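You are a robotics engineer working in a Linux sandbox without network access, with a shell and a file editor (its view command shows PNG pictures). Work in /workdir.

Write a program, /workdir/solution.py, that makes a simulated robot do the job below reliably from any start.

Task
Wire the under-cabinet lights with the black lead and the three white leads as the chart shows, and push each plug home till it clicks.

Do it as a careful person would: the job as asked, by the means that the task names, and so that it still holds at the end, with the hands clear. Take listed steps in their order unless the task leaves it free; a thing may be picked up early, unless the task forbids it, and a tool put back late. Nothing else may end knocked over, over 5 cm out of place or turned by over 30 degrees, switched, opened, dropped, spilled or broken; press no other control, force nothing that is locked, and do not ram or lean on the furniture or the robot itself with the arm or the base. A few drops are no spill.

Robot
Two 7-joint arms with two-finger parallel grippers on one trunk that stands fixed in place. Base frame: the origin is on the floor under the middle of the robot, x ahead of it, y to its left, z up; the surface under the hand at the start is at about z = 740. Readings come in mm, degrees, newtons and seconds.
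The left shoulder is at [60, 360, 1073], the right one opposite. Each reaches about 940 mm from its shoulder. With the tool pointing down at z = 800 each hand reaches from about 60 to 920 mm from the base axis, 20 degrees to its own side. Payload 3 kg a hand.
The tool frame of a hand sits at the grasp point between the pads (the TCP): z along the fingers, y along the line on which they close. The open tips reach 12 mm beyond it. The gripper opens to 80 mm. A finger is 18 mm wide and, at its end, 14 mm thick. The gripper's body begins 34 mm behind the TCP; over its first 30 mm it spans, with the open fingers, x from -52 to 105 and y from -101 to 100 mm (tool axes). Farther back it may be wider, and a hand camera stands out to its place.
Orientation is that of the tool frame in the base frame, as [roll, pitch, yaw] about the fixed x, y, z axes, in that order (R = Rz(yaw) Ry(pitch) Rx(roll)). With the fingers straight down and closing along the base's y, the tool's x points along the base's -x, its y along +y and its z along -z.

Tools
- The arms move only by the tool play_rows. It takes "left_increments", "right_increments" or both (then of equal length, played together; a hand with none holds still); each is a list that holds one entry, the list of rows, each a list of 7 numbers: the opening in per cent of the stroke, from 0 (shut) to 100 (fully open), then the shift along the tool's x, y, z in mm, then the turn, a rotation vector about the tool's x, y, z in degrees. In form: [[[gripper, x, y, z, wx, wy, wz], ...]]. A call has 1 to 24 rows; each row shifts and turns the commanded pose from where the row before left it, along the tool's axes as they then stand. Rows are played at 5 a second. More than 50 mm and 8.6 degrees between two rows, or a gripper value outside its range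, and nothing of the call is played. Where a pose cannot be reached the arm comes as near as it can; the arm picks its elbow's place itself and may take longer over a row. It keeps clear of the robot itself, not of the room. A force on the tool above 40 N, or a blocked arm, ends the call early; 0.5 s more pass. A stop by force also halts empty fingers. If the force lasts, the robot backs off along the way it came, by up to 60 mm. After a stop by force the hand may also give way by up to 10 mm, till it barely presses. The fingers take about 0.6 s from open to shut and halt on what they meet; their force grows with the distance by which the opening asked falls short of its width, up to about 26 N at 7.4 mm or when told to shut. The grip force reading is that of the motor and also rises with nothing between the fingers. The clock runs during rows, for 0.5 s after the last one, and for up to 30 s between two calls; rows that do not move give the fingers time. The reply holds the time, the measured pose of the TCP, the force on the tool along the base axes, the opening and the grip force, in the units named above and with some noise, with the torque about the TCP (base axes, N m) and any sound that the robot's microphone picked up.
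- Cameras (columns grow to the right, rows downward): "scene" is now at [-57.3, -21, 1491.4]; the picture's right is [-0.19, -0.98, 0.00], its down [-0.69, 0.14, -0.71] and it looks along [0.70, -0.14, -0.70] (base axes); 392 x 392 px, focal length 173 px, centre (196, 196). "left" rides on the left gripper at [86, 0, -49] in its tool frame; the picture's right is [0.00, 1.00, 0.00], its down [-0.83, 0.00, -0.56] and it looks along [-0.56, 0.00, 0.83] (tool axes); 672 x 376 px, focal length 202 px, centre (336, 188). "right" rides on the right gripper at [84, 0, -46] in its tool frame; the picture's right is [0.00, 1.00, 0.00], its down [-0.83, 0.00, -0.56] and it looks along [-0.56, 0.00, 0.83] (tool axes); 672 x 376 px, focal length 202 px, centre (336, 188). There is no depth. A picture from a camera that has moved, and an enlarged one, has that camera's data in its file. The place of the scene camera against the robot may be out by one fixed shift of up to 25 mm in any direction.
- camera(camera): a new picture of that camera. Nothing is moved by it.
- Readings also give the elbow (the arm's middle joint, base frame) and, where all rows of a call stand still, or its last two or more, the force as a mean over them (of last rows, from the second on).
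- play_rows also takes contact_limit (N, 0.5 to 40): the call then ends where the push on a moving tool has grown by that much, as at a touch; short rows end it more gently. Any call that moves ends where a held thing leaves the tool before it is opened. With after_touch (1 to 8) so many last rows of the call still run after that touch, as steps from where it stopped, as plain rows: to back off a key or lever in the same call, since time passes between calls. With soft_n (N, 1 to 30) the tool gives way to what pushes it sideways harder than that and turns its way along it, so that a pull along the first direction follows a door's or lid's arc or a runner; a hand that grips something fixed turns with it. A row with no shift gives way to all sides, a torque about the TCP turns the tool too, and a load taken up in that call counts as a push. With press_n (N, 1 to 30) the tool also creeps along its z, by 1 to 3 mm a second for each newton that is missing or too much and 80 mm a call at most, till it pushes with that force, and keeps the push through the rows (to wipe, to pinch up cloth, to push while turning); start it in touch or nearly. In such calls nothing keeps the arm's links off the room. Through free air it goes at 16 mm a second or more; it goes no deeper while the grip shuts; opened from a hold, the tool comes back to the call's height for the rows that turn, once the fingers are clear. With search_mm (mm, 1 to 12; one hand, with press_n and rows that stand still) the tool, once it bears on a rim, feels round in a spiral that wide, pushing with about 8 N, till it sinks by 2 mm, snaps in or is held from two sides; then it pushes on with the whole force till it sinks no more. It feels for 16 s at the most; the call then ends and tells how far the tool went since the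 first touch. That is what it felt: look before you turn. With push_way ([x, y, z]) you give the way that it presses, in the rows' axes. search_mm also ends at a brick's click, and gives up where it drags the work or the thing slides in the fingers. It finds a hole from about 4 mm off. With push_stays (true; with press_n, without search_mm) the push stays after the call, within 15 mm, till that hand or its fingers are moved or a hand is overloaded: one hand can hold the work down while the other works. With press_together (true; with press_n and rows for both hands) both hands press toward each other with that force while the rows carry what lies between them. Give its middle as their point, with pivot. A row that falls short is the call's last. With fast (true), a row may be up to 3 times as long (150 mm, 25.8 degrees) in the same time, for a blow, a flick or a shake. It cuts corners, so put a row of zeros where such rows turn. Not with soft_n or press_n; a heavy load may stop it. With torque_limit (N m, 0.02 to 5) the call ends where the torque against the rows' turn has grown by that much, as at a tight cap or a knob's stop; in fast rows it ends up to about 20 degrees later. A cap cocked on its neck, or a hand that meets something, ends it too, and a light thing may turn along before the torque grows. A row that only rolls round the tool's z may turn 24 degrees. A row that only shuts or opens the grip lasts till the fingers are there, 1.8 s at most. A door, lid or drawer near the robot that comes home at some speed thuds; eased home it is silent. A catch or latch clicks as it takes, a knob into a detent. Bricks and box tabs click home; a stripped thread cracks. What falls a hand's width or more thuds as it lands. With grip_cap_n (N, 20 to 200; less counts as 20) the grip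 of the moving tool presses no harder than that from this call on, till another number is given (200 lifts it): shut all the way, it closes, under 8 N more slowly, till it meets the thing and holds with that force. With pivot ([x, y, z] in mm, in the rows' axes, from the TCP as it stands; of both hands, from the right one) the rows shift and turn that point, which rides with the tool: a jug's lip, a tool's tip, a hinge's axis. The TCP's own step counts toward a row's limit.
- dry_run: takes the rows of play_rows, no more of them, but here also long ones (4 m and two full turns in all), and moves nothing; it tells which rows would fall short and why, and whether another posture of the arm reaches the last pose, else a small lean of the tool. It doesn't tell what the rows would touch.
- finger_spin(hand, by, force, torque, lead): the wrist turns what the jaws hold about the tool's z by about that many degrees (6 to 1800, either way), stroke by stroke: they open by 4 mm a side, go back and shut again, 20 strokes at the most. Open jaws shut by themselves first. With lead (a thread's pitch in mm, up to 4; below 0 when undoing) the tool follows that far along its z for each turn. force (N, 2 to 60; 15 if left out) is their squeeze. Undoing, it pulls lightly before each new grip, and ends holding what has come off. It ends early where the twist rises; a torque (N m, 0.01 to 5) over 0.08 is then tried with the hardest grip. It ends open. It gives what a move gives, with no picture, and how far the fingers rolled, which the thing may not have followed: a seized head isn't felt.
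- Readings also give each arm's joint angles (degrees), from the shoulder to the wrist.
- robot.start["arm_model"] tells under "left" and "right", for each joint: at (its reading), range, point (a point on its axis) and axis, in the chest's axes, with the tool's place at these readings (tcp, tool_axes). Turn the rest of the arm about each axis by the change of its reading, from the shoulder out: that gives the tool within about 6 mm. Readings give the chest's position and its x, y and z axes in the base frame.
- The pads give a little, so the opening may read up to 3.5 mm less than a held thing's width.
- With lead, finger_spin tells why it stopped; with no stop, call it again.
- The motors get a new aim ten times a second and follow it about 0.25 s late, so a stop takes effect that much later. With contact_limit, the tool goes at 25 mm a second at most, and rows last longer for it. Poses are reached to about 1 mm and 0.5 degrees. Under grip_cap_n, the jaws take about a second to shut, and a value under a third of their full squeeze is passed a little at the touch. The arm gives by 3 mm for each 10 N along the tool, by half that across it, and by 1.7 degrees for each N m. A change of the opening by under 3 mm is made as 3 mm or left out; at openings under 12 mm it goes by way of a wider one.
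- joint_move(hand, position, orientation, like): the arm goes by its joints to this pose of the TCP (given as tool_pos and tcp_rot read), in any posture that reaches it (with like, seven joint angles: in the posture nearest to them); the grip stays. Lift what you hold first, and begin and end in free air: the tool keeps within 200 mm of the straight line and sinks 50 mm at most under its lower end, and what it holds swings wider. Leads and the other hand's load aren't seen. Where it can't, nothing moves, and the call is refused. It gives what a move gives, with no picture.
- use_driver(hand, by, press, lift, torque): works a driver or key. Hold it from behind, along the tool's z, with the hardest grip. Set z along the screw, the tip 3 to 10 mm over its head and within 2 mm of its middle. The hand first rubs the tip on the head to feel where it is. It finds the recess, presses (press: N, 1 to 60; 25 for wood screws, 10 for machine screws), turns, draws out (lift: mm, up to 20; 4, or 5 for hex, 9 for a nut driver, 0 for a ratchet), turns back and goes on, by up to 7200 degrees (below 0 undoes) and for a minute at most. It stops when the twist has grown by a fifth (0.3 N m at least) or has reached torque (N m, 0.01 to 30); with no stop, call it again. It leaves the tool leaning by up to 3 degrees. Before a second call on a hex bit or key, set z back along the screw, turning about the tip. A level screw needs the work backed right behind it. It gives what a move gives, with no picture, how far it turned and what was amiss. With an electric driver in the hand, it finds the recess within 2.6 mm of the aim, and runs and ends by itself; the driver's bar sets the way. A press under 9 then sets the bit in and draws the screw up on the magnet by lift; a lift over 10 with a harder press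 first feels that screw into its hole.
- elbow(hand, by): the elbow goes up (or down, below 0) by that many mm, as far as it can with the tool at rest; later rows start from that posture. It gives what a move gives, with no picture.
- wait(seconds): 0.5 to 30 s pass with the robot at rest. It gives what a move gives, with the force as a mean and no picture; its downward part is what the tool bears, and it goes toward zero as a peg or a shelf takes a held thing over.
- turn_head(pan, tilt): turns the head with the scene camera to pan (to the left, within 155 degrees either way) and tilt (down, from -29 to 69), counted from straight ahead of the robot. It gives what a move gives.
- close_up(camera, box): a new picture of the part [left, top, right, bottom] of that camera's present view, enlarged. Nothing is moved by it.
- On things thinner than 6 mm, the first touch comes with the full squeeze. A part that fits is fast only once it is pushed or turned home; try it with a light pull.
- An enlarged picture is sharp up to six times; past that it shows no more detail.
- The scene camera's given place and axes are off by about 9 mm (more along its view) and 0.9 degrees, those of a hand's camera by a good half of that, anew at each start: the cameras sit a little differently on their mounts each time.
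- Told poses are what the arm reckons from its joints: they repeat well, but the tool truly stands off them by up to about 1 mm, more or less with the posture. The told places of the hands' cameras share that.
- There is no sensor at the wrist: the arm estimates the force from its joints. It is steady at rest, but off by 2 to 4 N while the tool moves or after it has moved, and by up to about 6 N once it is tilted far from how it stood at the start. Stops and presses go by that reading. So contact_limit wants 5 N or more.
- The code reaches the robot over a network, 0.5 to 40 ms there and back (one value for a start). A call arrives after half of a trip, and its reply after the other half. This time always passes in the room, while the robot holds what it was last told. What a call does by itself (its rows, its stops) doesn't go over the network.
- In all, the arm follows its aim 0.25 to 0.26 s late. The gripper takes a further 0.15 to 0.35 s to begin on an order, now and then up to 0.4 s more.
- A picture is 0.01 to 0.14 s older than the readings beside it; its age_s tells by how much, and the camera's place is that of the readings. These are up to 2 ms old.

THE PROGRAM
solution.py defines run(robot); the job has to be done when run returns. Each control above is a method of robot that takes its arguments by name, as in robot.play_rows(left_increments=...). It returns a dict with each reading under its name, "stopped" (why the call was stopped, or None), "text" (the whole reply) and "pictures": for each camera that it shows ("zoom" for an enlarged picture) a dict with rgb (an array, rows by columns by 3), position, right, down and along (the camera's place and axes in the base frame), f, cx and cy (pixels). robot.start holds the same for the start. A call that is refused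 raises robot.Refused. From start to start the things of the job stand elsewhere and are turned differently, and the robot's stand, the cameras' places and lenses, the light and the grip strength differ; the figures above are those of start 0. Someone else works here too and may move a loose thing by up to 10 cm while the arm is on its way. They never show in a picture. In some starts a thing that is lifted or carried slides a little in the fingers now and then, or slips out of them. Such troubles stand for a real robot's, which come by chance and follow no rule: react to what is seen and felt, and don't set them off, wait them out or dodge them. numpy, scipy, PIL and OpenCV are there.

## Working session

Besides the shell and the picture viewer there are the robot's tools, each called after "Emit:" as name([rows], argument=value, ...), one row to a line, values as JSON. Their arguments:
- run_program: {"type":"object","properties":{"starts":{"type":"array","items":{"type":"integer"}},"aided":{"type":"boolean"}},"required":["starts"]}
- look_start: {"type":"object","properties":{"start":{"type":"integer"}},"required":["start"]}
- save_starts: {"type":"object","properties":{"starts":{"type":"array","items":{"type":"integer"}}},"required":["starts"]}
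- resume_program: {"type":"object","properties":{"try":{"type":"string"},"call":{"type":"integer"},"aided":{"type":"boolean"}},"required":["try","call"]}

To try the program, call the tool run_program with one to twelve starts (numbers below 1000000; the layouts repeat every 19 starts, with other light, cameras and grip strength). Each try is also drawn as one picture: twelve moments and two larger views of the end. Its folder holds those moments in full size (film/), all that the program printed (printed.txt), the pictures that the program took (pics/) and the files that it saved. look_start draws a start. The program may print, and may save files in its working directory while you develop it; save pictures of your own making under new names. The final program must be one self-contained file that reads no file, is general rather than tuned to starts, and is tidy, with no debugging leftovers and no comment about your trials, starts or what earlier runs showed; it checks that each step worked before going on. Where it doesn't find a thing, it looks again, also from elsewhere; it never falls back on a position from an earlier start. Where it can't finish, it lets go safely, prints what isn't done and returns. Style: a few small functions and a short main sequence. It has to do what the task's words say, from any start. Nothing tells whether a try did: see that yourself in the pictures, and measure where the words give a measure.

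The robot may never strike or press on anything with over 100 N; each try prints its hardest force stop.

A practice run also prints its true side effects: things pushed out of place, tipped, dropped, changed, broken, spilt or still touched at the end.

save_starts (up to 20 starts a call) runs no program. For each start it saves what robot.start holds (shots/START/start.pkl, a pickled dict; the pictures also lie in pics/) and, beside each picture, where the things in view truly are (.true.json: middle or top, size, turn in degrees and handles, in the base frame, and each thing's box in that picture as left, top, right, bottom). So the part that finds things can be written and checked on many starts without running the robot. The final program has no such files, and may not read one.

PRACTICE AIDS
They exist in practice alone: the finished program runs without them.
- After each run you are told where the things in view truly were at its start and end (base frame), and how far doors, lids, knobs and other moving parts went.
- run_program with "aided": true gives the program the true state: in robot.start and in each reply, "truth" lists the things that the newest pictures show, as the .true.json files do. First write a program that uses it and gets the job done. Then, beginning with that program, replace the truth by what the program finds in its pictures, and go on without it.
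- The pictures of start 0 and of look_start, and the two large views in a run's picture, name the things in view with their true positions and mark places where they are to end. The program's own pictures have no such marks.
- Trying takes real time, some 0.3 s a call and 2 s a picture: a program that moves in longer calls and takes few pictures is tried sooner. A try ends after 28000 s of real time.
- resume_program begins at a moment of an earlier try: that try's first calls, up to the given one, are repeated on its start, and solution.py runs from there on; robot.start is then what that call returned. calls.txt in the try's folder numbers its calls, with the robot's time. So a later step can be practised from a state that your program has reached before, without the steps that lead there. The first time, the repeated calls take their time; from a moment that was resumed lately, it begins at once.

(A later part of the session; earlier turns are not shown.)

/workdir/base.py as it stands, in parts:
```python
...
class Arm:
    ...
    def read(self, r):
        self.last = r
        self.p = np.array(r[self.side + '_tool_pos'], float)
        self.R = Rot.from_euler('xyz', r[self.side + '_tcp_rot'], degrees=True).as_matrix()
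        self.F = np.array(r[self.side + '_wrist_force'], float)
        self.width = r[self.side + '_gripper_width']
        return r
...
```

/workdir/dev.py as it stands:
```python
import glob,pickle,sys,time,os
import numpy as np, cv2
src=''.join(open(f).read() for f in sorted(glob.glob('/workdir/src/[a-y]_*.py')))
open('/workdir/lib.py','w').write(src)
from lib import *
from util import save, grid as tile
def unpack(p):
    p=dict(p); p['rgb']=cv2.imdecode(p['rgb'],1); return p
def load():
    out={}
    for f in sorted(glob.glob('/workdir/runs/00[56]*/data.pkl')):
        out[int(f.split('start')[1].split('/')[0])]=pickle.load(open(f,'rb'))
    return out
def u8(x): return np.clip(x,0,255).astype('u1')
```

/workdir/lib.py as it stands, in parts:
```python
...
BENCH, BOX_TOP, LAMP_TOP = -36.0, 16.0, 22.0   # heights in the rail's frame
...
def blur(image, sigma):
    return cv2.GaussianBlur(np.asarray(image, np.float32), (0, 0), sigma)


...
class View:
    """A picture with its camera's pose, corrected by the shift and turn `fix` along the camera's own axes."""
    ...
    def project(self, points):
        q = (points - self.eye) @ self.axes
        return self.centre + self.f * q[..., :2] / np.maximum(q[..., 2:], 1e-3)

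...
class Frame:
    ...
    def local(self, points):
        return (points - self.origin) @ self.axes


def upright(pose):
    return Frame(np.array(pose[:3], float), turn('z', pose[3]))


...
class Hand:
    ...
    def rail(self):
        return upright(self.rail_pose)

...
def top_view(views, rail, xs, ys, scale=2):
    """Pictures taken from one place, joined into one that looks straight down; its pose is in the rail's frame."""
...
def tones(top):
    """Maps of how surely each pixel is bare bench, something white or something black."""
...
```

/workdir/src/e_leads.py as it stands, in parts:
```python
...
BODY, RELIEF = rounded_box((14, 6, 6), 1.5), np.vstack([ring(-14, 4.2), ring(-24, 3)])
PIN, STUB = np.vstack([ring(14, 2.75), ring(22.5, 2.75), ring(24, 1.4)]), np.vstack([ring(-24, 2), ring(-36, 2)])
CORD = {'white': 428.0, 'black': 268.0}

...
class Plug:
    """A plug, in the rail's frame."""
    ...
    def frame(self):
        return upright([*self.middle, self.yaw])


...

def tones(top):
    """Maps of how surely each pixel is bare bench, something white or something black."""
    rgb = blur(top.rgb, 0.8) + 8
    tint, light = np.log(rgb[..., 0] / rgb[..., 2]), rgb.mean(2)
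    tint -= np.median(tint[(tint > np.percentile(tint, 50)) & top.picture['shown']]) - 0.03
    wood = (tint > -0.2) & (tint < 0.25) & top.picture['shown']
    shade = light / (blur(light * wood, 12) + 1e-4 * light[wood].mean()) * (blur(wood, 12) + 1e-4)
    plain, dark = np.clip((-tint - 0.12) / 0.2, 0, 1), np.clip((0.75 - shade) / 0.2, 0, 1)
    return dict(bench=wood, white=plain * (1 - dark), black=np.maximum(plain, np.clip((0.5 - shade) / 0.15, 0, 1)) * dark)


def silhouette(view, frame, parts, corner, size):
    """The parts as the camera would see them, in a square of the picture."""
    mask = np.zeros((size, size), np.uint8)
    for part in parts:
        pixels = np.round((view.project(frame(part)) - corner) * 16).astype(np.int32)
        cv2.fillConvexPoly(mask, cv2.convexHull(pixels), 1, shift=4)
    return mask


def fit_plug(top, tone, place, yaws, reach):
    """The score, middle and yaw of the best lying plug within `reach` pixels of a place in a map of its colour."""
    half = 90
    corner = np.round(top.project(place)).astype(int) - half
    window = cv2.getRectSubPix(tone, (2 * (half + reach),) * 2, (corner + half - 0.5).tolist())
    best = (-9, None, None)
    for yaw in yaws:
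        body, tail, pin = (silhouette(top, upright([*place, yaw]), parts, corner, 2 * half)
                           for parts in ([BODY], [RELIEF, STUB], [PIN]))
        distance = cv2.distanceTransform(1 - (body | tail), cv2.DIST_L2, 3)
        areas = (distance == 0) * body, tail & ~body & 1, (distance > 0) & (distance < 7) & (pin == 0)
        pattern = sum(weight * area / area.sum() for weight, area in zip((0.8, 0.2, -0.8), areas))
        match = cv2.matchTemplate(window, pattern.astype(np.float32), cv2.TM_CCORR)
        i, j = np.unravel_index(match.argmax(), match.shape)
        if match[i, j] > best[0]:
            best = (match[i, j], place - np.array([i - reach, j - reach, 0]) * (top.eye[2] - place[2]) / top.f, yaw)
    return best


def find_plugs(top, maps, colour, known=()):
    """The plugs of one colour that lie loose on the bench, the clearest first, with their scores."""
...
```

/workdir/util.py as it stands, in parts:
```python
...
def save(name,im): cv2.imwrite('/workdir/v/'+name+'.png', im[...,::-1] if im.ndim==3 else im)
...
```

View /workdir/v/a.png

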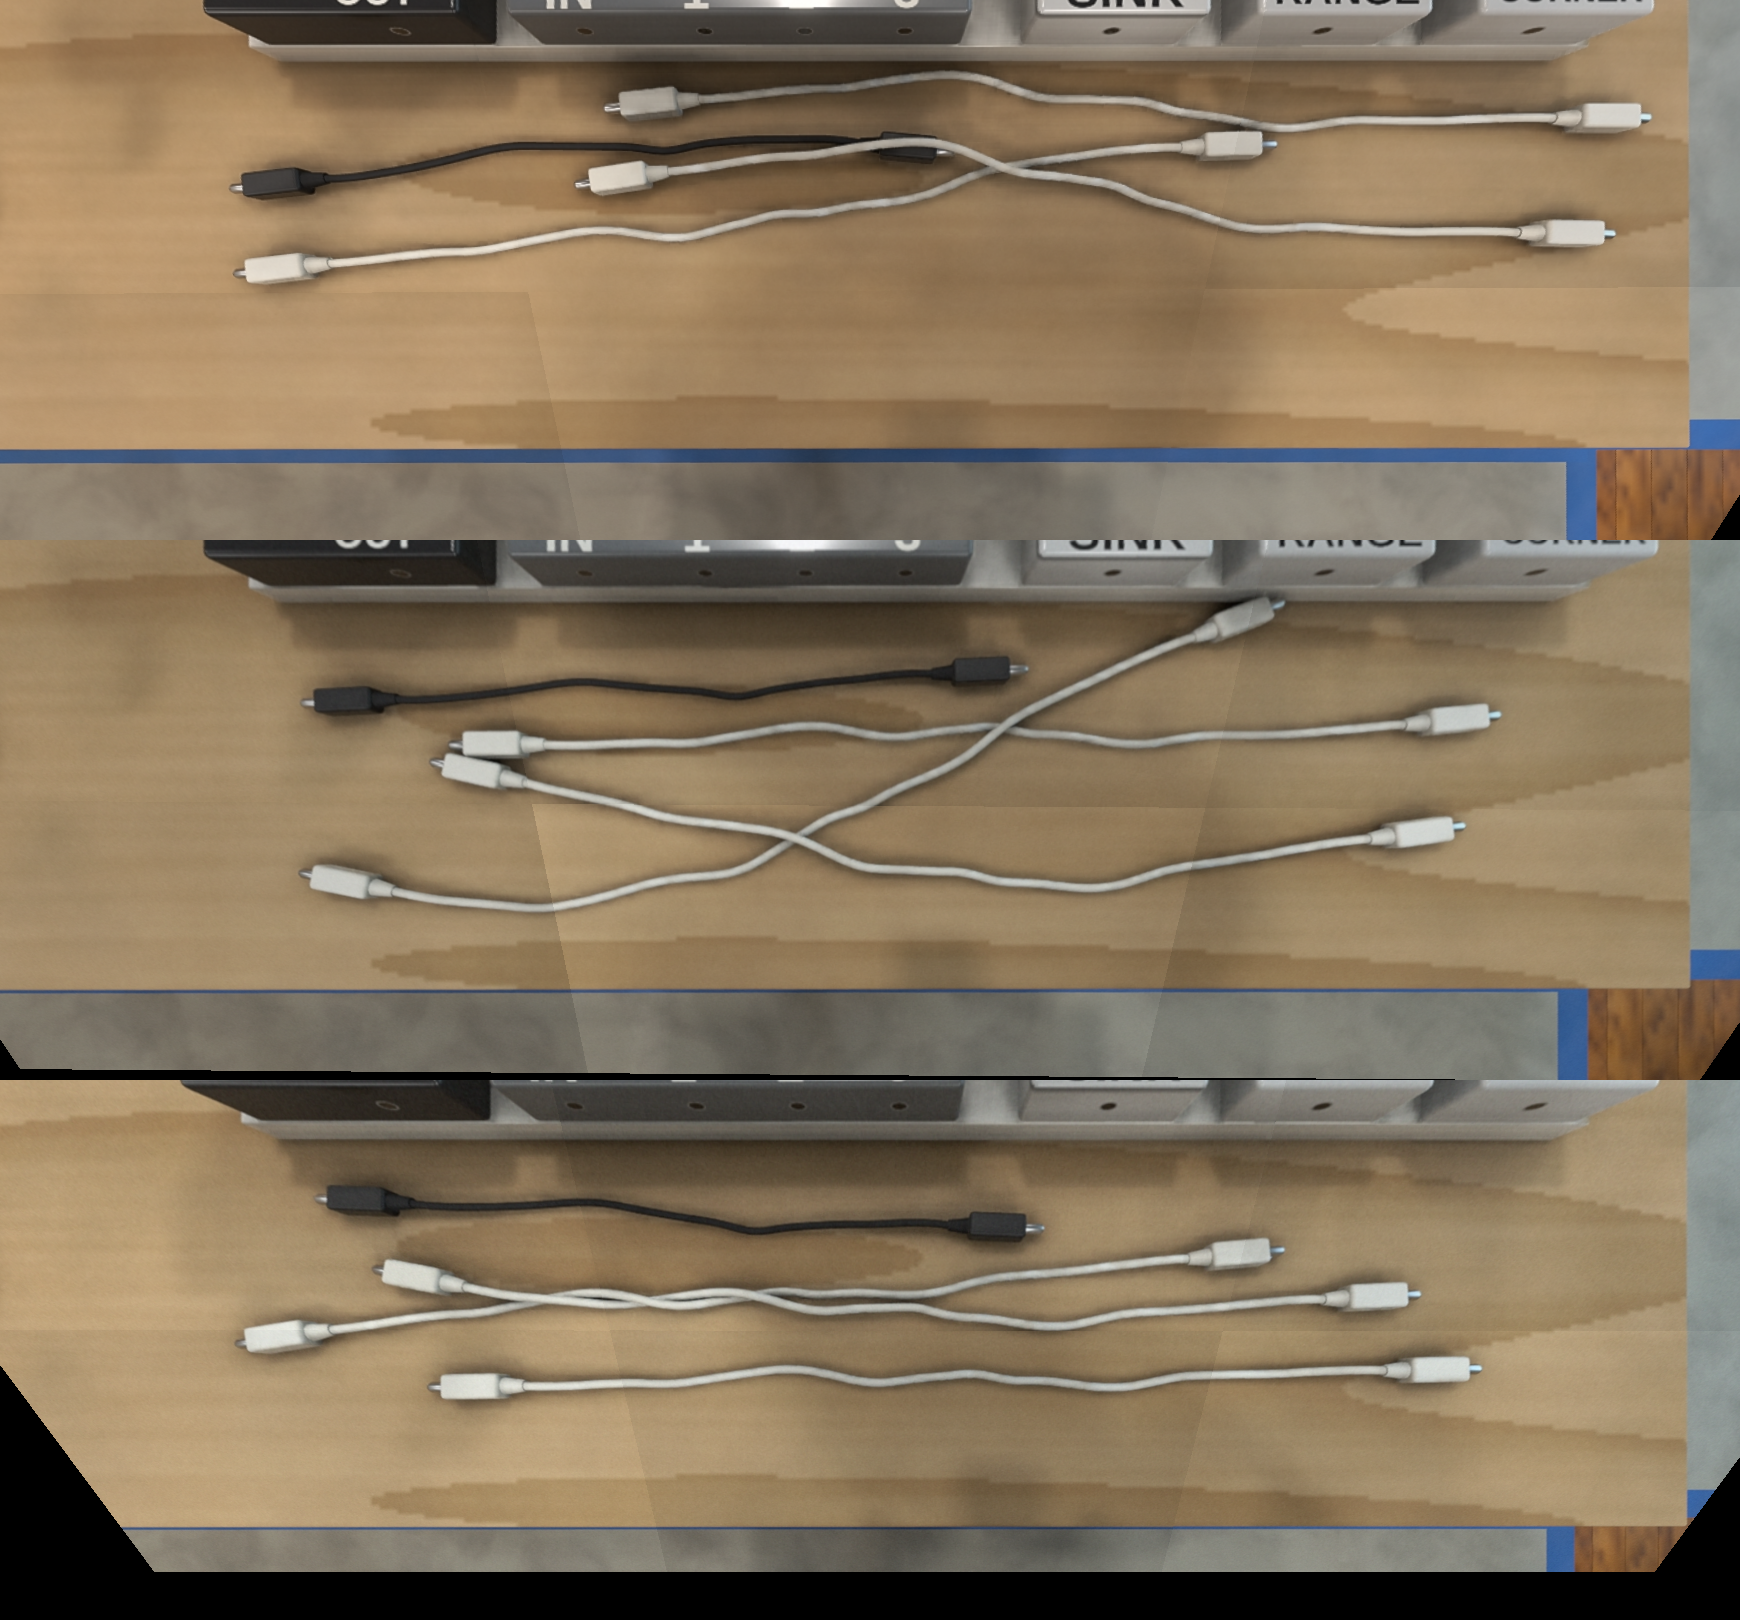

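```bash
cd /workdir; rm v/a.png; cat > t2.py <<'EOF'
from dev import *
D=load(); ims=[]
for s,side in ((0,'right'),(11,'left')):
    d=D[s][side]; rail=upright(d['rail'])
    top=top_view([View(unpack(t),d['fix']) for t in d['tiles'][1:]],rail,(-240,20),(-430,480))
    maps=tones(top)
    rgb = blur(top.rgb, 0.8) + 8
    tint=np.log(rgb[..., 0] / rgb[..., 2])
    ims+= [u8(top.rgb)[:300,300:1200],u8(np.dstack([tint*300+30]*3))[:300,300:1200],u8(np.dstack([maps['white'],maps['bench']*.3+maps['white'],maps['black']+maps['white']])*255)[:300,300:1200]]
save('a',cv2.resize(np.hstack([np.vstack(ims[:3]),np.vstack(ims[3:])]),None,fx=.75,fy=.75,interpolation=cv2.INTER_AREA))
EOF
python3 t2.py
```

```text
(no output)
```

View /workdir/v/a.png

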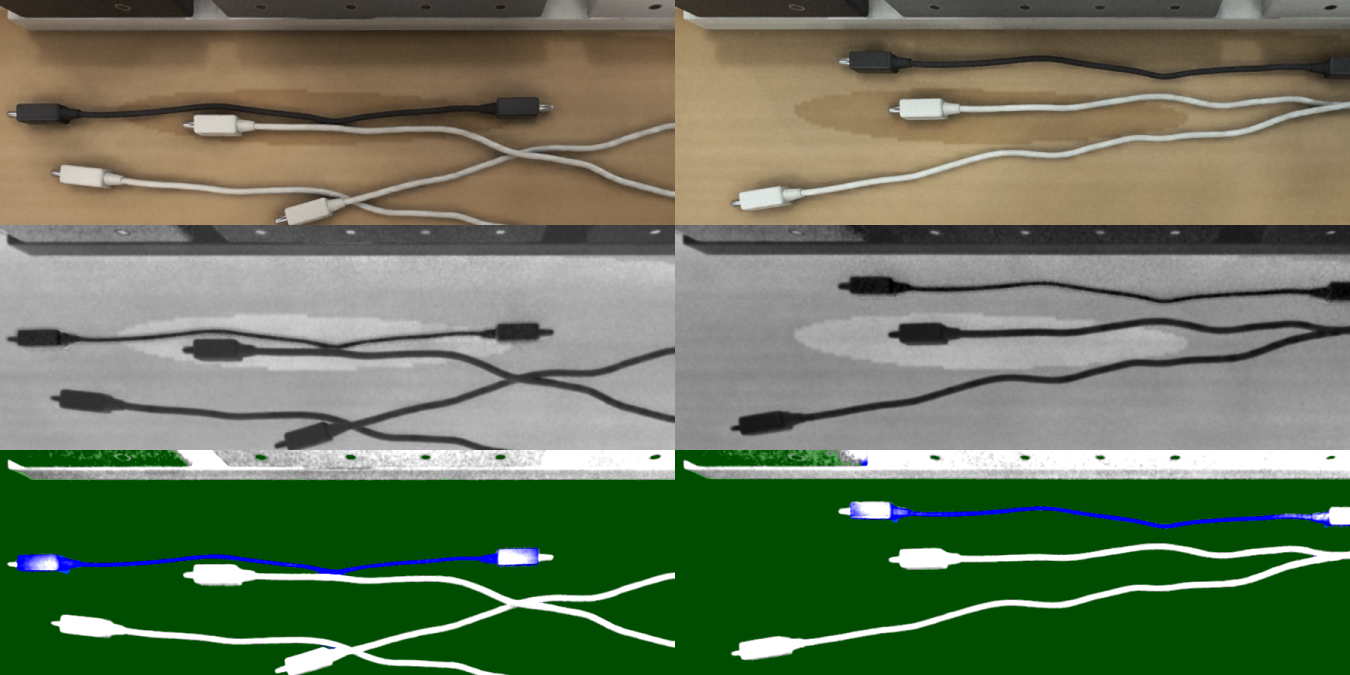

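```bash
cd /workdir; rm -f v/a.png; python3 - <<'EOF'
s=open('src/e_leads.py').read()
s=s[:s.index('def tones(top):')]+'''def tones(top):
    """Maps of a view from above: where the bench is, where it is bare, and how surely a pixel is white or black."""
    rgb, shown = blur(top.rgb, 0.8) + 8, top.picture['shown']
    tint, light = np.log(rgb[..., 0] / rgb[..., 2]), rgb.mean(2)
    tint -= np.percentile(tint[shown], 65)
    bare = (tint > -0.2) & (tint < 0.3) & shown
    labels, _ = ndimage.label(cv2.morphologyEx(cv2.medianBlur(bare.astype(np.uint8), 9), cv2.MORPH_CLOSE, np.ones((25, 25))))
    board = cv2.findNonZero((labels == np.bincount(labels[labels > 0]).argmax()).astype(np.uint8))
    bench = cv2.fillConvexPoly(np.zeros(bare.shape, np.uint8), cv2.convexHull(board), 1)
    cv2.fillConvexPoly(bench, cv2.convexHull(top.project(RAIL_BLOCK).astype(np.int32)), 0)
    bare &= bench > 0
    shade = light / np.sqrt(np.median(light[bare]) * (blur(light * bare, 20) + 0.1) / (blur(bare, 20) + 1e-3))
    plain, dark = np.clip((-tint - 0.12) / 0.2, 0, 1), np.clip((0.88 - shade) / 0.16, 0, 1)
    maps = dict(white=plain * (1 - dark), black=np.maximum(plain, np.clip((0.5 - shade) / 0.15, 0, 1)) * dark)
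    return dict(bench=bench > 0, bare=bare, **{k: np.where(bench, m, 0.3).astype(np.float32) for k, m in maps.items()})


def silhouette(view, frame, parts, corner, size):
    """The parts as the camera would see them, in a square of the picture."""
    mask = np.zeros((size, size), np.uint8)
    for part in parts:
        pixels = np.round((view.project(frame(part)) - corner) * 16).astype(np.int32)
        cv2.fillConvexPoly(mask, cv2.convexHull(pixels), 1, shift=4)
    return mask > 0


def fit_plug(top, maps, plug, turns, reach):
    """The plug that fits the picture best within `reach` pixels and some turns of the given one, and its score."""
    half = 100
    corner = np.round(top.project(plug.middle)).astype(int) - half
    own, other = (cv2.getRectSubPix(maps[colour], (2 * (half + reach),) * 2, (corner + half - 0.5).tolist())
                  for colour in sorted(CORD, key=lambda c: c != plug.colour))
    best = (-9, plug)
    for yaw in plug.yaw + np.asarray(turns):
        body, tail, pin = (silhouette(top, upright([*plug.middle, yaw]), parts, corner, 2 * half)
                           for parts in ([BODY], [RELIEF, STUB], [PIN]))
        distance = cv2.distanceTransform((~(body | tail | pin)).astype(np.uint8), cv2.DIST_L2, 3)
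        body, tail, pin, round_it = (a / np.float32(max(a.sum(), 1)) for a in
                                     (body, tail & ~body, pin & ~body, (distance > 0) & (distance < 7)))
        match = (cv2.matchTemplate(own, 0.75 * body + 0.2 * tail + 0.05 * pin - 0.8 * round_it, cv2.TM_CCORR)
                 + cv2.matchTemplate(other, 0.4 * body + 0.1 * tail + 0.05 * pin - 0.15 * round_it, cv2.TM_CCORR))
        i, j = np.unravel_index(match.argmax(), match.shape)
        if match[i, j] > best[0]:
            shift = np.array([reach - i, reach - j, 0]) * (top.eye[2] - plug.middle[2]) / top.f
            best = (match[i, j], Plug(plug.colour, plug.middle + shift, (yaw + 180) % 360 - 180))
    return best


def find_plugs(top, maps, colour, known=()):
    """The plugs of one colour that lie loose on the bench, the clearest first, with their scores."""
    thick = blur(maps[colour] * maps['bench'], 7)
    found = []
    for row, column in np.argwhere((thick == ndimage.maximum_filter(thick, 21)) & (thick > 0.45)):
        place = top.eye + top.axes @ [*(np.array([column, row]) - top.centre) / top.f, 1] * (top.eye[2] - BENCH - 6)
        _, plug = fit_plug(top, maps, Plug(colour, place, 0.0), range(0, 360, 10), 24)
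        found.append(fit_plug(top, maps, plug, range(-8, 9, 2), 6))
    kept = []
    for score, plug in sorted(found, key=lambda f: -f[0]):
        if all((abs(p.frame.local(plug.middle)[:2]) > (26, 10)).any() for _, p in kept):
            kept.append((score, plug))
    return kept


def ridges(top, colour):
    """For 36 directions, what it costs to take each pixel for the middle of a cord that runs that way."""
    image = np.log(top.rgb[..., 2] + 10) if colour == 'white' else -np.log(top.rgb[..., 0] + 10)
    x, y = -np.mgrid[-15:16, -15:16] / 2
    costs = []
    for angle in np.radians(np.arange(0, 180, 5)):
        along, across = x * np.cos(angle) + y * np.sin(angle), y * np.cos(angle) - x * np.sin(angle)
        middle, left, right = (cv2.filter2D(image, -1, k / k.sum()) for k in
                               (np.exp(-along ** 2 / 12 - (across - side) ** 2 / 0.8) for side in (0, 2.8, -2.8)))
        height = 0.6 * (middle - np.maximum(left, right)) + 0.4 * (middle - (left + right) / 2)
        costs.append(np.exp(-np.maximum(height, 0) / 0.12).astype(np.float16))
    return np.array(costs)


def cord_height(plug, distance):
    """A cord's usual height at some distance from its plug: it arches down from a socket."""
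    share = np.clip(distance / (130 if plug.socket else 40), 0, 1)
    return plug.middle[2] + (BENCH + 2 - plug.middle[2]) * share ** 2 * (3 - 2 * share)


def follow_cord(top, costs, plug, ends):
    """Follows a cord from its plug with a beam of likely ways. Gives the cost and the way to each of the ends."""
    step, length, bends = 4.0, CORD[plug.colour], np.radians([0, -3, 3, -7, 7, -12, 12, -20, 20])
    places, headings = plug.frame([[-24, side, 0] for side in np.arange(-2, 2.1, 0.5)]), np.full(9, np.radians(plug.yaw + 180))
    totals, trail, best = np.zeros(9), [], {end: (np.inf, None) for end in ends}
    for count in range(1, int((length + 40) / step)):
        parents = np.repeat(np.arange(len(places)), len(bends))
        bend = np.tile(bends, len(places))
        headings = headings[parents] + bend
        drop = max(cord_height(plug, count * step), *(cord_height(e, length - count * step) for e in ends)) - places[0, 2]
        run = np.sqrt(step ** 2 - drop ** 2)
        before, places = places[parents], places[parents] + np.c_[run * np.cos(headings), run * np.sin(headings), 0 * bend + drop]
        a, b = top.project(before), top.project(places)
        way = np.round(np.degrees(np.arctan2(*(a - b).T)) / 5).astype(int) % 36
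        column, row = np.clip(np.round((a + b) / 2).astype(int), 0, np.array(costs.shape[:0:-1]) - 1).T
        totals = totals[parents] + costs[way, row, column] + 6 * bend ** 2
        order = np.argsort(totals)
        cells = np.round(np.c_[places[order, :2] * 1.3, np.degrees(headings[order]) / 4]).astype(np.int64) @ [1 << 32, 1 << 16, 1]
        keep = order[np.sort(np.unique(cells, return_index=True)[1])[:2500]]
        places, headings, totals = places[keep], headings[keep], totals[keep]
        trail.append((places, parents[keep]))
        for end in ends:
            gap = end.frame.local(places) + 24 * X
            excess = (count * step - gap[:, 0] - length) / (9 if plug.socket else 4)
            arrival = (totals * length / (count * step) + np.minimum(gap[:, 1] ** 2 / 4, 50) + np.maximum(abs(gap[:, 0]) - 4, 0)
                       + 6 * (1 - np.cos(headings - np.radians(end.yaw))) + 6 * np.log1p(excess ** 2 / 4))
            if arrival.min() < best[end][0]:
                best[end] = (arrival.min(), (count, arrival.argmin()))
    return {end: (cost, way_back(trail[:at[0]], at[1])) for end, (cost, at) in best.items()}


def way_back(trail, index):
    way = []
    for places, parents in reversed(trail):
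        way.append(places[index])
        index = parents[index]
    return np.array(way[::-1])


'''
s=s.replace("CORD = {","RAIL_BLOCK = np.array(list(itertools.product((-2, 68), (-325, 300), (BENCH, BOX_TOP))))\nCORD = {")
open('src/e_leads.py','w').write(s)
EOF
cat > t1.py <<'EOF'
from dev import *
D=load(); ims=[]
def matchings(l):
    if not l: yield []; return
    for o in l[1:]:
        for m in matchings([x for x in l[1:] if x is not o]): yield [(l[0],o)]+m
for s in D:
  for side in ('right','left')[s%2:][:1]:
    d=D[s][side]; rail=upright(d['rail'])
    t0=time.time()
    top=top_view([View(unpack(t),d['fix']) for t in d['tiles'][1:]],rail,(-240,20),(-430,480))
    maps=tones(top)
    line=''; im=u8(top.rgb).copy()
    for col,n in (('white',6),('black',2)):
        f=find_plugs(top,maps,col)
        T=np.array([t['centre'] for t in d['things'] if t['name']==col+' plug'])
        err=[np.linalg.norm((T-rail(p.middle))[:,:2],axis=1).min() for sc,p in f[:n]]
        flip=sum(np.sign(p.yaw)!=np.sign(rail(p.middle)[1]-40) for sc,p in f[:n])
        line+=f' | {col} {f[min(n,len(f))-1][0]:.2f}/{f[n][0] if len(f)>n else 0:.2f} err {max(err):.1f} flip {flip}'
        P=[p for sc,p in f[:n]]; costs=ridges(top,col); W={}
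        for i,p in enumerate(P[:-1]):
            for e,w in follow_cord(top,costs,p,P[i+1:]).items(): W[p,e]=w
        M=sorted([(sum(W[k][0] for k in m),m) for m in matchings(P)],key=lambda x:x[0])
        idx=lambda p:int(np.linalg.norm((T-rail(p.middle))[:,:2],axis=1).argmin())//2
        line+=f' ok {all(idx(a)==idx(b) for a,b in M[0][1])} {[round(x[0]) for x in M[:2]]} L {[round(len(W[k][1])*4-(k[1].frame.local(W[k][1][-1])[0]+24)) for k in M[0][1]]}'
        for k,c in zip(M[0][1],[(255,0,0),(0,160,0),(0,0,255)]):
            cv2.polylines(im,[top.project(W[k][1]).round().astype('i4')],False,c,2)
    print(s,side,line,round(time.time()-t0,1),flush=True)
    if s in (13,14,10): ims.append(im[:330,150:])
save('a',cv2.resize(np.vstack(ims),None,fx=.75,fy=.75,interpolation=cv2.INTER_AREA))
EOF
python3 t1.py
```

```text
0 right  | white 0.79/0.53 err 1.5 flip 0 ok True [7, 71] L [426, 427, 426] | black 0.77/0.59 err 1.2 flip 0 ok True [2] L [265] 29.5
13 left  | white 0.82/0.56 err 1.8 flip 0 ok True [6, 80] L [427, 427, 426] | black 0.63/0.53 err 1.3 flip 0 ok True [2] L [265] 401.4
1 left  | white 0.85/0.53 err 2.3 flip 0 ok True [4, 128] L [427, 427, 426] | black 0.76/0.60 err 1.8 flip 0 ok True [2] L [264] 28.3
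10 right  | white 0.85/0.61 err 1.4 flip 0 ok True [11, 89] L [426, 426, 427] | black 0.78/0.62 err 0.2 flip 0 ok True [2] L [265] 24.4
Still running in the background as job /tmp/bash_jobs.1000/28bd940525ef (pid 1733).
```

View /workdir/v/a.png

```text
The path /workdir/v/a.png does not exist. Please provide a valid path.
```

```bash
kill -- -$(cat /tmp/bash_jobs.1000/28bd940525ef/pid) 2>/dev/null; cd /workdir; ls; cat /tmp/bash_jobs.1000/28bd940525ef/stdout | tail -40
```

```text
ba0.py
base.py
collect.py
dev.py
lib.py
pics
runs
shots
solution.py
src
start0
t1.py
t2.py
util.py
v
0 right  | white 0.79/0.53 err 1.5 flip 0 ok True [7, 71] L [426, 427, 426] | black 0.77/0.59 err 1.2 flip 0 ok True [2] L [265] 29.5
13 left  | white 0.82/0.56 err 1.8 flip 0 ok True [6, 80] L [427, 427, 426] | black 0.63/0.53 err 1.3 flip 0 ok True [2] L [265] 401.4
1 left  | white 0.85/0.53 err 2.3 flip 0 ok True [4, 128] L [427, 427, 426] | black 0.76/0.60 err 1.8 flip 0 ok True [2] L [264] 28.3
10 right  | white 0.85/0.61 err 1.4 flip 0 ok True [11, 89] L [426, 426, 427] | black 0.78/0.62 err 0.2 flip 0 ok True [2] L [265] 24.4
```

```bash
cd /workdir; cat src/a_head.py src/b_view.py src/c_hand.py src/d_rail.py
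```

```text
"""Wires the under-cabinet lights: reads the chart, follows each lead in the pictures and pushes its plugs home.

Lengths are in mm and angles in degrees. The rail's frame has its origin in the mouth of the socket DIMMER 3,
x into the boxes, y along the row to the left and z up.
"""
import itertools
from dataclasses import dataclass, field

import cv2
import numpy as np
from scipy import ndimage, sparse
from scipy.optimize import least_squares, linear_sum_assignment
from scipy.spatial.transform import Rotation

# The parts.
SOCKETS = {'OUT': 227, 'IN': 144, '1': 90, '2': 45, '3': 0, 'A': -93, 'B': -188, 'C': -283}  # A to C: the lamps
LAMPS = 'ABC'
BENCH, BOX_TOP, LAMP_TOP = -36.0, 16.0, 22.0   # heights in the rail's frame
BENCH_Z = 740.0

DOWN = np.diag([-1.0, 1.0, -1.0])
X, Y, Z = np.eye(3)


class Trouble(Exception):
    """A step that did not work."""


def turn(axes, *angles):
    return Rotation.from_euler(axes, angles if len(axes) > 1 else angles[0], degrees=True).as_matrix()


def blur(image, sigma):
    return cv2.GaussianBlur(np.asarray(image, np.float32), (0, 0), sigma)


# ---------------------------------------------------------------- pictures

class View:
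    """A picture with its camera's pose, corrected by the shift and turn `fix` along the camera's own axes."""

    def __init__(self, picture, fix=np.zeros(6)):
        self.picture, self.rgb, self.f = picture, picture['rgb'], picture['f']
        axes = np.array([picture['right'], picture['down'], picture['along']], float).T
        self.eye = np.asarray(picture['position'], float) + axes @ fix[:3]
        self.axes = axes @ Rotation.from_rotvec(fix[3:], degrees=True).as_matrix()
        self.centre = np.array([picture['cx'], picture['cy']]) - 0.5

    def project(self, points):
        q = (points - self.eye) @ self.axes
        return self.centre + self.f * q[..., :2] / np.maximum(q[..., 2:], 1e-3)

    def warp(self, points):
        """The colours seen at a grid of points; black where the picture does not show them."""
        pixels = np.clip(self.project(points), -9, 9999).astype(np.float32)
        return cv2.remap(self.rgb, pixels, None, cv2.INTER_LINEAR).astype(np.float32)

    def shows(self, points, margin=1):
        pixels = self.project(points)
        return ((pixels >= margin) & (pixels <= np.array(self.rgb.shape[1::-1]) - 1 - margin)).all(-1)


def grid(xs, ys, zs):
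    """Points on a plane, as rows by columns by 3; one of the three arguments is a single number."""
    return np.stack(np.meshgrid(xs, ys, zs, indexing='ij'), -1).squeeze().astype(float)


def warmth(rgb):
    """High on wood, near zero on white, grey and black things."""
    return (rgb[..., 0] - rgb[..., 2]) / (rgb[..., 0] + rgb[..., 2] + 20)


@dataclass
class Frame:
    origin: np.ndarray
    axes: np.ndarray

    def __call__(self, points):
        return self.origin + np.asarray(points, float) @ self.axes.T

    def local(self, points):
        return (points - self.origin) @ self.axes


def upright(pose):
    return Frame(np.array(pose[:3], float), turn('z', pose[3]))


def socket_point(name):
    return np.array([0.0, SOCKETS[name], 0.0])


# ---------------------------------------------------------------- hands

def attitude(angles):
    """The tool's axes for (yaw, roll, lean). With all three zero it points down and its camera is on the robot's side."""
    return turn('ZXY', angles[0], angles[1], -angles[2]) @ DOWN


class Hand:
    def __init__(self, robot, side):
        self.robot, self.side, self.sign = robot, side, 1 if side == 'left' else -1
        self.fix, self.rail_pose, self.opening, self.parked = np.zeros(6), None, 80.0, False
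        self.angles = np.zeros(3)
        self.take(robot.start)
        view = View(robot.start['pictures'][side])
        self.mount = Frame(self.tool.local(view.eye), self.tool.axes.T @ view.axes)
        self.lens = {k: view.picture[k] for k in ('rgb', 'f', 'cx', 'cy')}

    @property
    def rail(self):
        return upright(self.rail_pose)

    def take(self, reply):
        """Keeps the readings of a reply."""
        self.reply = reply
        self.tool = Frame(np.array(reply[self.side + '_tool_pos'], float), turn('xyz', *reply[self.side + '_tcp_rot']))
        self.force = np.array(reply[self.side + '_wrist_force'], float)
        self.width = reply[self.side + '_gripper_width']
        yaw, roll, lean = Rotation.from_matrix(self.tool.axes @ DOWN).as_euler('ZXY', degrees=True)
        self.angles = np.array([self.angles[0] + (yaw - self.angles[0] + 180) % 360 - 180, roll, -lean])
        return reply

    def rows(self, poses, speed=200.0):
        """Rows that lead through the poses, each a position and (yaw, roll, lean), at `speed` mm a second."""
        rows, place, angles, axes = [], self.tool.origin, self.angles, self.tool.axes
        for goal, goal_angles in poses:
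            shift, change = np.asarray(goal) - place, np.asarray(goal_angles) - angles
            count = int(np.ceil(max(np.linalg.norm(shift) * 5 / speed, np.linalg.norm(change) / 7.5, 1e-3)))
            for i in range(1, count + 1):
                after = attitude(angles + change * i / count)
                spin = Rotation.from_matrix(axes.T @ after).as_rotvec(degrees=True)
                rows.append([self.opening / 0.8, *(shift @ axes / count), *spin])
                axes = after
            place, angles = place + shift, angles + change
        return np.array(rows).tolist()

    def still(self, count):
        return [[self.opening / 0.8] + [0.0] * 6] * count

    def play(self, rows, **options):
        self.parked = False
        for i in range(0, len(rows), 24):
            self.take(self.robot.play_rows(**{self.side + '_increments': [rows[i:i + 24]]}, **options))
            if self.reply['stopped']:
                break
        return self.reply

    def move(self, *poses, speed=200.0, **options):
        """Moves through the poses and comes to rest; tells whether nothing stopped it."""
        return not self.play(self.rows(poses, speed) + self.still(2), **options)['stopped']

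    def park(self):
        if not self.parked:
            here = self.tool.origin
            self.move(([*here[:2], max(here[2], BENCH_Z + 150)], self.angles),
                      ([480, 400 * self.sign, BENCH_Z + 260], (0, 0, 0)))
            self.parked = True

    def camera(self):
        """The camera as it stands now, for working out where things will be in its picture."""
        right, down, along = (self.tool.axes @ self.mount.axes).T
        pose = dict(position=self.tool(self.mount.origin), right=right, down=down, along=along)
        return View({**self.lens, **pose}, self.fix)

    def look(self, points=None):
        """A picture, enlarged to the given points of the room if there are any."""
        if points is None:
            return View(self.robot.camera(camera=self.side)['pictures'][self.side], self.fix)
        camera = self.camera()
        pixels, size = camera.project(np.reshape(points, (-1, 3))), np.array(camera.rgb.shape[1::-1])
        span = size * np.clip((np.ptp(pixels, axis=0) / size).max(), 1 / 6, 1)
        corner = np.clip((pixels.min(0) + pixels.max(0) - span) / 2, 0, size - span)
        box = [int(round(v)) for v in (*corner, *(corner + span))]
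        return View(self.robot.close_up(camera=self.side, box=box)['pictures']['zoom'], self.fix)


# ---------------------------------------------------------------- the rail and the cameras' true places

def rail_sketch(points):
    """Brightness and warmth of the row of boxes, seen from above, at points in the rail's frame."""
    x, y = points[..., 0], points[..., 1]
    shade = np.full(x.shape, 0.55, np.float32)
    boxes = [(192, 297, 0.15), (-27, 169, 0.38)] + [(SOCKETS[n] - 36, SOCKETS[n] + 36, 0.65) for n in LAMPS]
    for right, left, grey in boxes:
        shade[(x > -20) & (x < 68) & (y > right) & (y < left)] = grey
    for name in LAMPS:
        shade[np.hypot(x - 45, y - SOCKETS[name]) < 19] = 0.85
    return shade, ((x < -25) | (x > 68) | (y > 300) | (y < -325)).astype(np.float32)


def find_rail(view):
    """The rail's rough pose (x, y, z, yaw) in a picture from above, or None."""
    sketch = rail_sketch(grid(np.arange(-50, 84, 2), np.arange(-330, 316, 2), 0))
    best = (0.9, None)
    for yaw in np.arange(-24, 25, 1.5):
        points = upright([700, 0, BENCH_Z - BENCH + BOX_TOP, yaw])(grid(np.arange(-250, 350, 2), np.arange(-620, 620, 2), 0))
        rgb = view.warp(points)
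        match = sum(cv2.matchTemplate(a, b, cv2.TM_CCOEFF_NORMED) for a, b in zip((rgb.mean(2), warmth(rgb)), sketch))
        i, j = np.unravel_index(match.argmax(), match.shape)
        if match[i, j] > best[0]:
            best = (match[i, j], np.array([*points[i + 25, j + 165, :2], BENCH_Z - BENCH, yaw]))
    return best[1]


def find_holes(view, rail, names, reach):
    """Pixels of those sockets' mouths that the picture shows within `reach` of where the rail has them."""
    steps = np.arange(-reach - 7, reach + 7.1, 0.25)
    radius = np.hypot(*np.mgrid[-28:29, -28:29]) / 4
    dark, rim = (radius < 3.2) * 1.0, (abs(radius - 3.6) < 0.4) * 1.0
    patterns = [blur(p, 2) for p in (-dark, rim - 0.7 * dark, rim)]
    found = {}
    for name in names:
        points = rail(socket_point(name) + grid(0, steps, steps))
        grey = view.warp(points).mean(2)
        match = np.max([cv2.matchTemplate(grey, p, cv2.TM_CCOEFF_NORMED) for p in patterns], axis=0)
        match[ndimage.minimum_filter(view.shows(points), 57)[28:-28, 28:-28] == 0] = 0
        i, j = np.unravel_index(match.argmax(), match.shape)
        if match[i, j] > 0.75 and 0 < min(i, j) and max(i, j) < len(match) - 1:
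            peak = [(a - c) / (2 * (a - 2 * b + c) - 1e-9) for a, b, c in (match[i - 1:i + 2, j], match[i, j - 1:j + 2])]
            found[name] = view.project(points[i + 28, j + 28] + rail.axes @ [0, *peak] / 4)
    return found


def fit_camera(sightings, rough):
    """The camera's correction and the rail's pose that best explain the sighted sockets, and each one's error."""
    prior, spread = np.r_[np.zeros(6), rough], np.array([6, 6, 9, 0.6, 0.6, 0.6, 30, 30, 1.5, 3])

    def errors(x):
        rail = upright(x[6:])
        return np.array([(View(view.picture, x[:6]).project(rail(socket_point(name))) - pixel) * 200 / view.f
                         for view, name, pixel in sightings])

    x = prior
    for scale in (2.0, 0.3):
        x = least_squares(lambda x: np.r_[errors(x).ravel(), 0.15 * (x - prior) / spread], x,
                          loss='cauchy', f_scale=scale, x_scale=spread).x
    return x[:6], x[6:], np.linalg.norm(errors(x), axis=1)


def calibrate(hand, rough):
    """Looks at the sockets from several sides to learn where the rail is and how the camera sits on the hand."""
    middle = socket_point('1' if hand.sign > 0 else 'A')
    stations = [((-75, 0, 50), 0, 20), ((-70, -30, 60), 40, 15), ((-70, 30, 60), -40, 15), ((-60, 0, 85), 0, -5),
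                ((-65, 100 * hand.sign, 45), 0, 10), ((-90, -40, 70), 25, 20), ((-90, 40, 70), -25, 20)]
    hand.rail_pose, views = rough, []
    for place, yaw, lean in stations:
        hand.move((hand.rail(middle + place), (hand.rail_pose[3] + yaw, 0, lean)))
        aim = middle + [0, place[1] + 80 * np.sin(np.radians(yaw)), 0]
        views.append(hand.look(hand.rail(aim + grid(0, [-130, 130], [-25, 25]))))
        for reach in (20, 4):
            sightings = [(view, name, pixel) for view in views for name, pixel
                         in find_holes(View(view.picture, hand.fix), hand.rail, SOCKETS, reach).items()]
            if sightings:
                hand.fix, hand.rail_pose, errors = fit_camera(sightings, rough)
        good = [view for (view, _, _), error in zip(sightings, errors) if error < 0.6] if sightings else []
        if len(good) >= 14 and len(set(good)) >= 5:
            print('calib', hand.side, len(sightings), len(good), hand.fix.round(2), hand.rail_pose.round(2), np.median(errors).round(2), errors.max().round(2))  # DEV
            return
    raise Trouble(f'the {hand.side} camera did not find the sockets')
```

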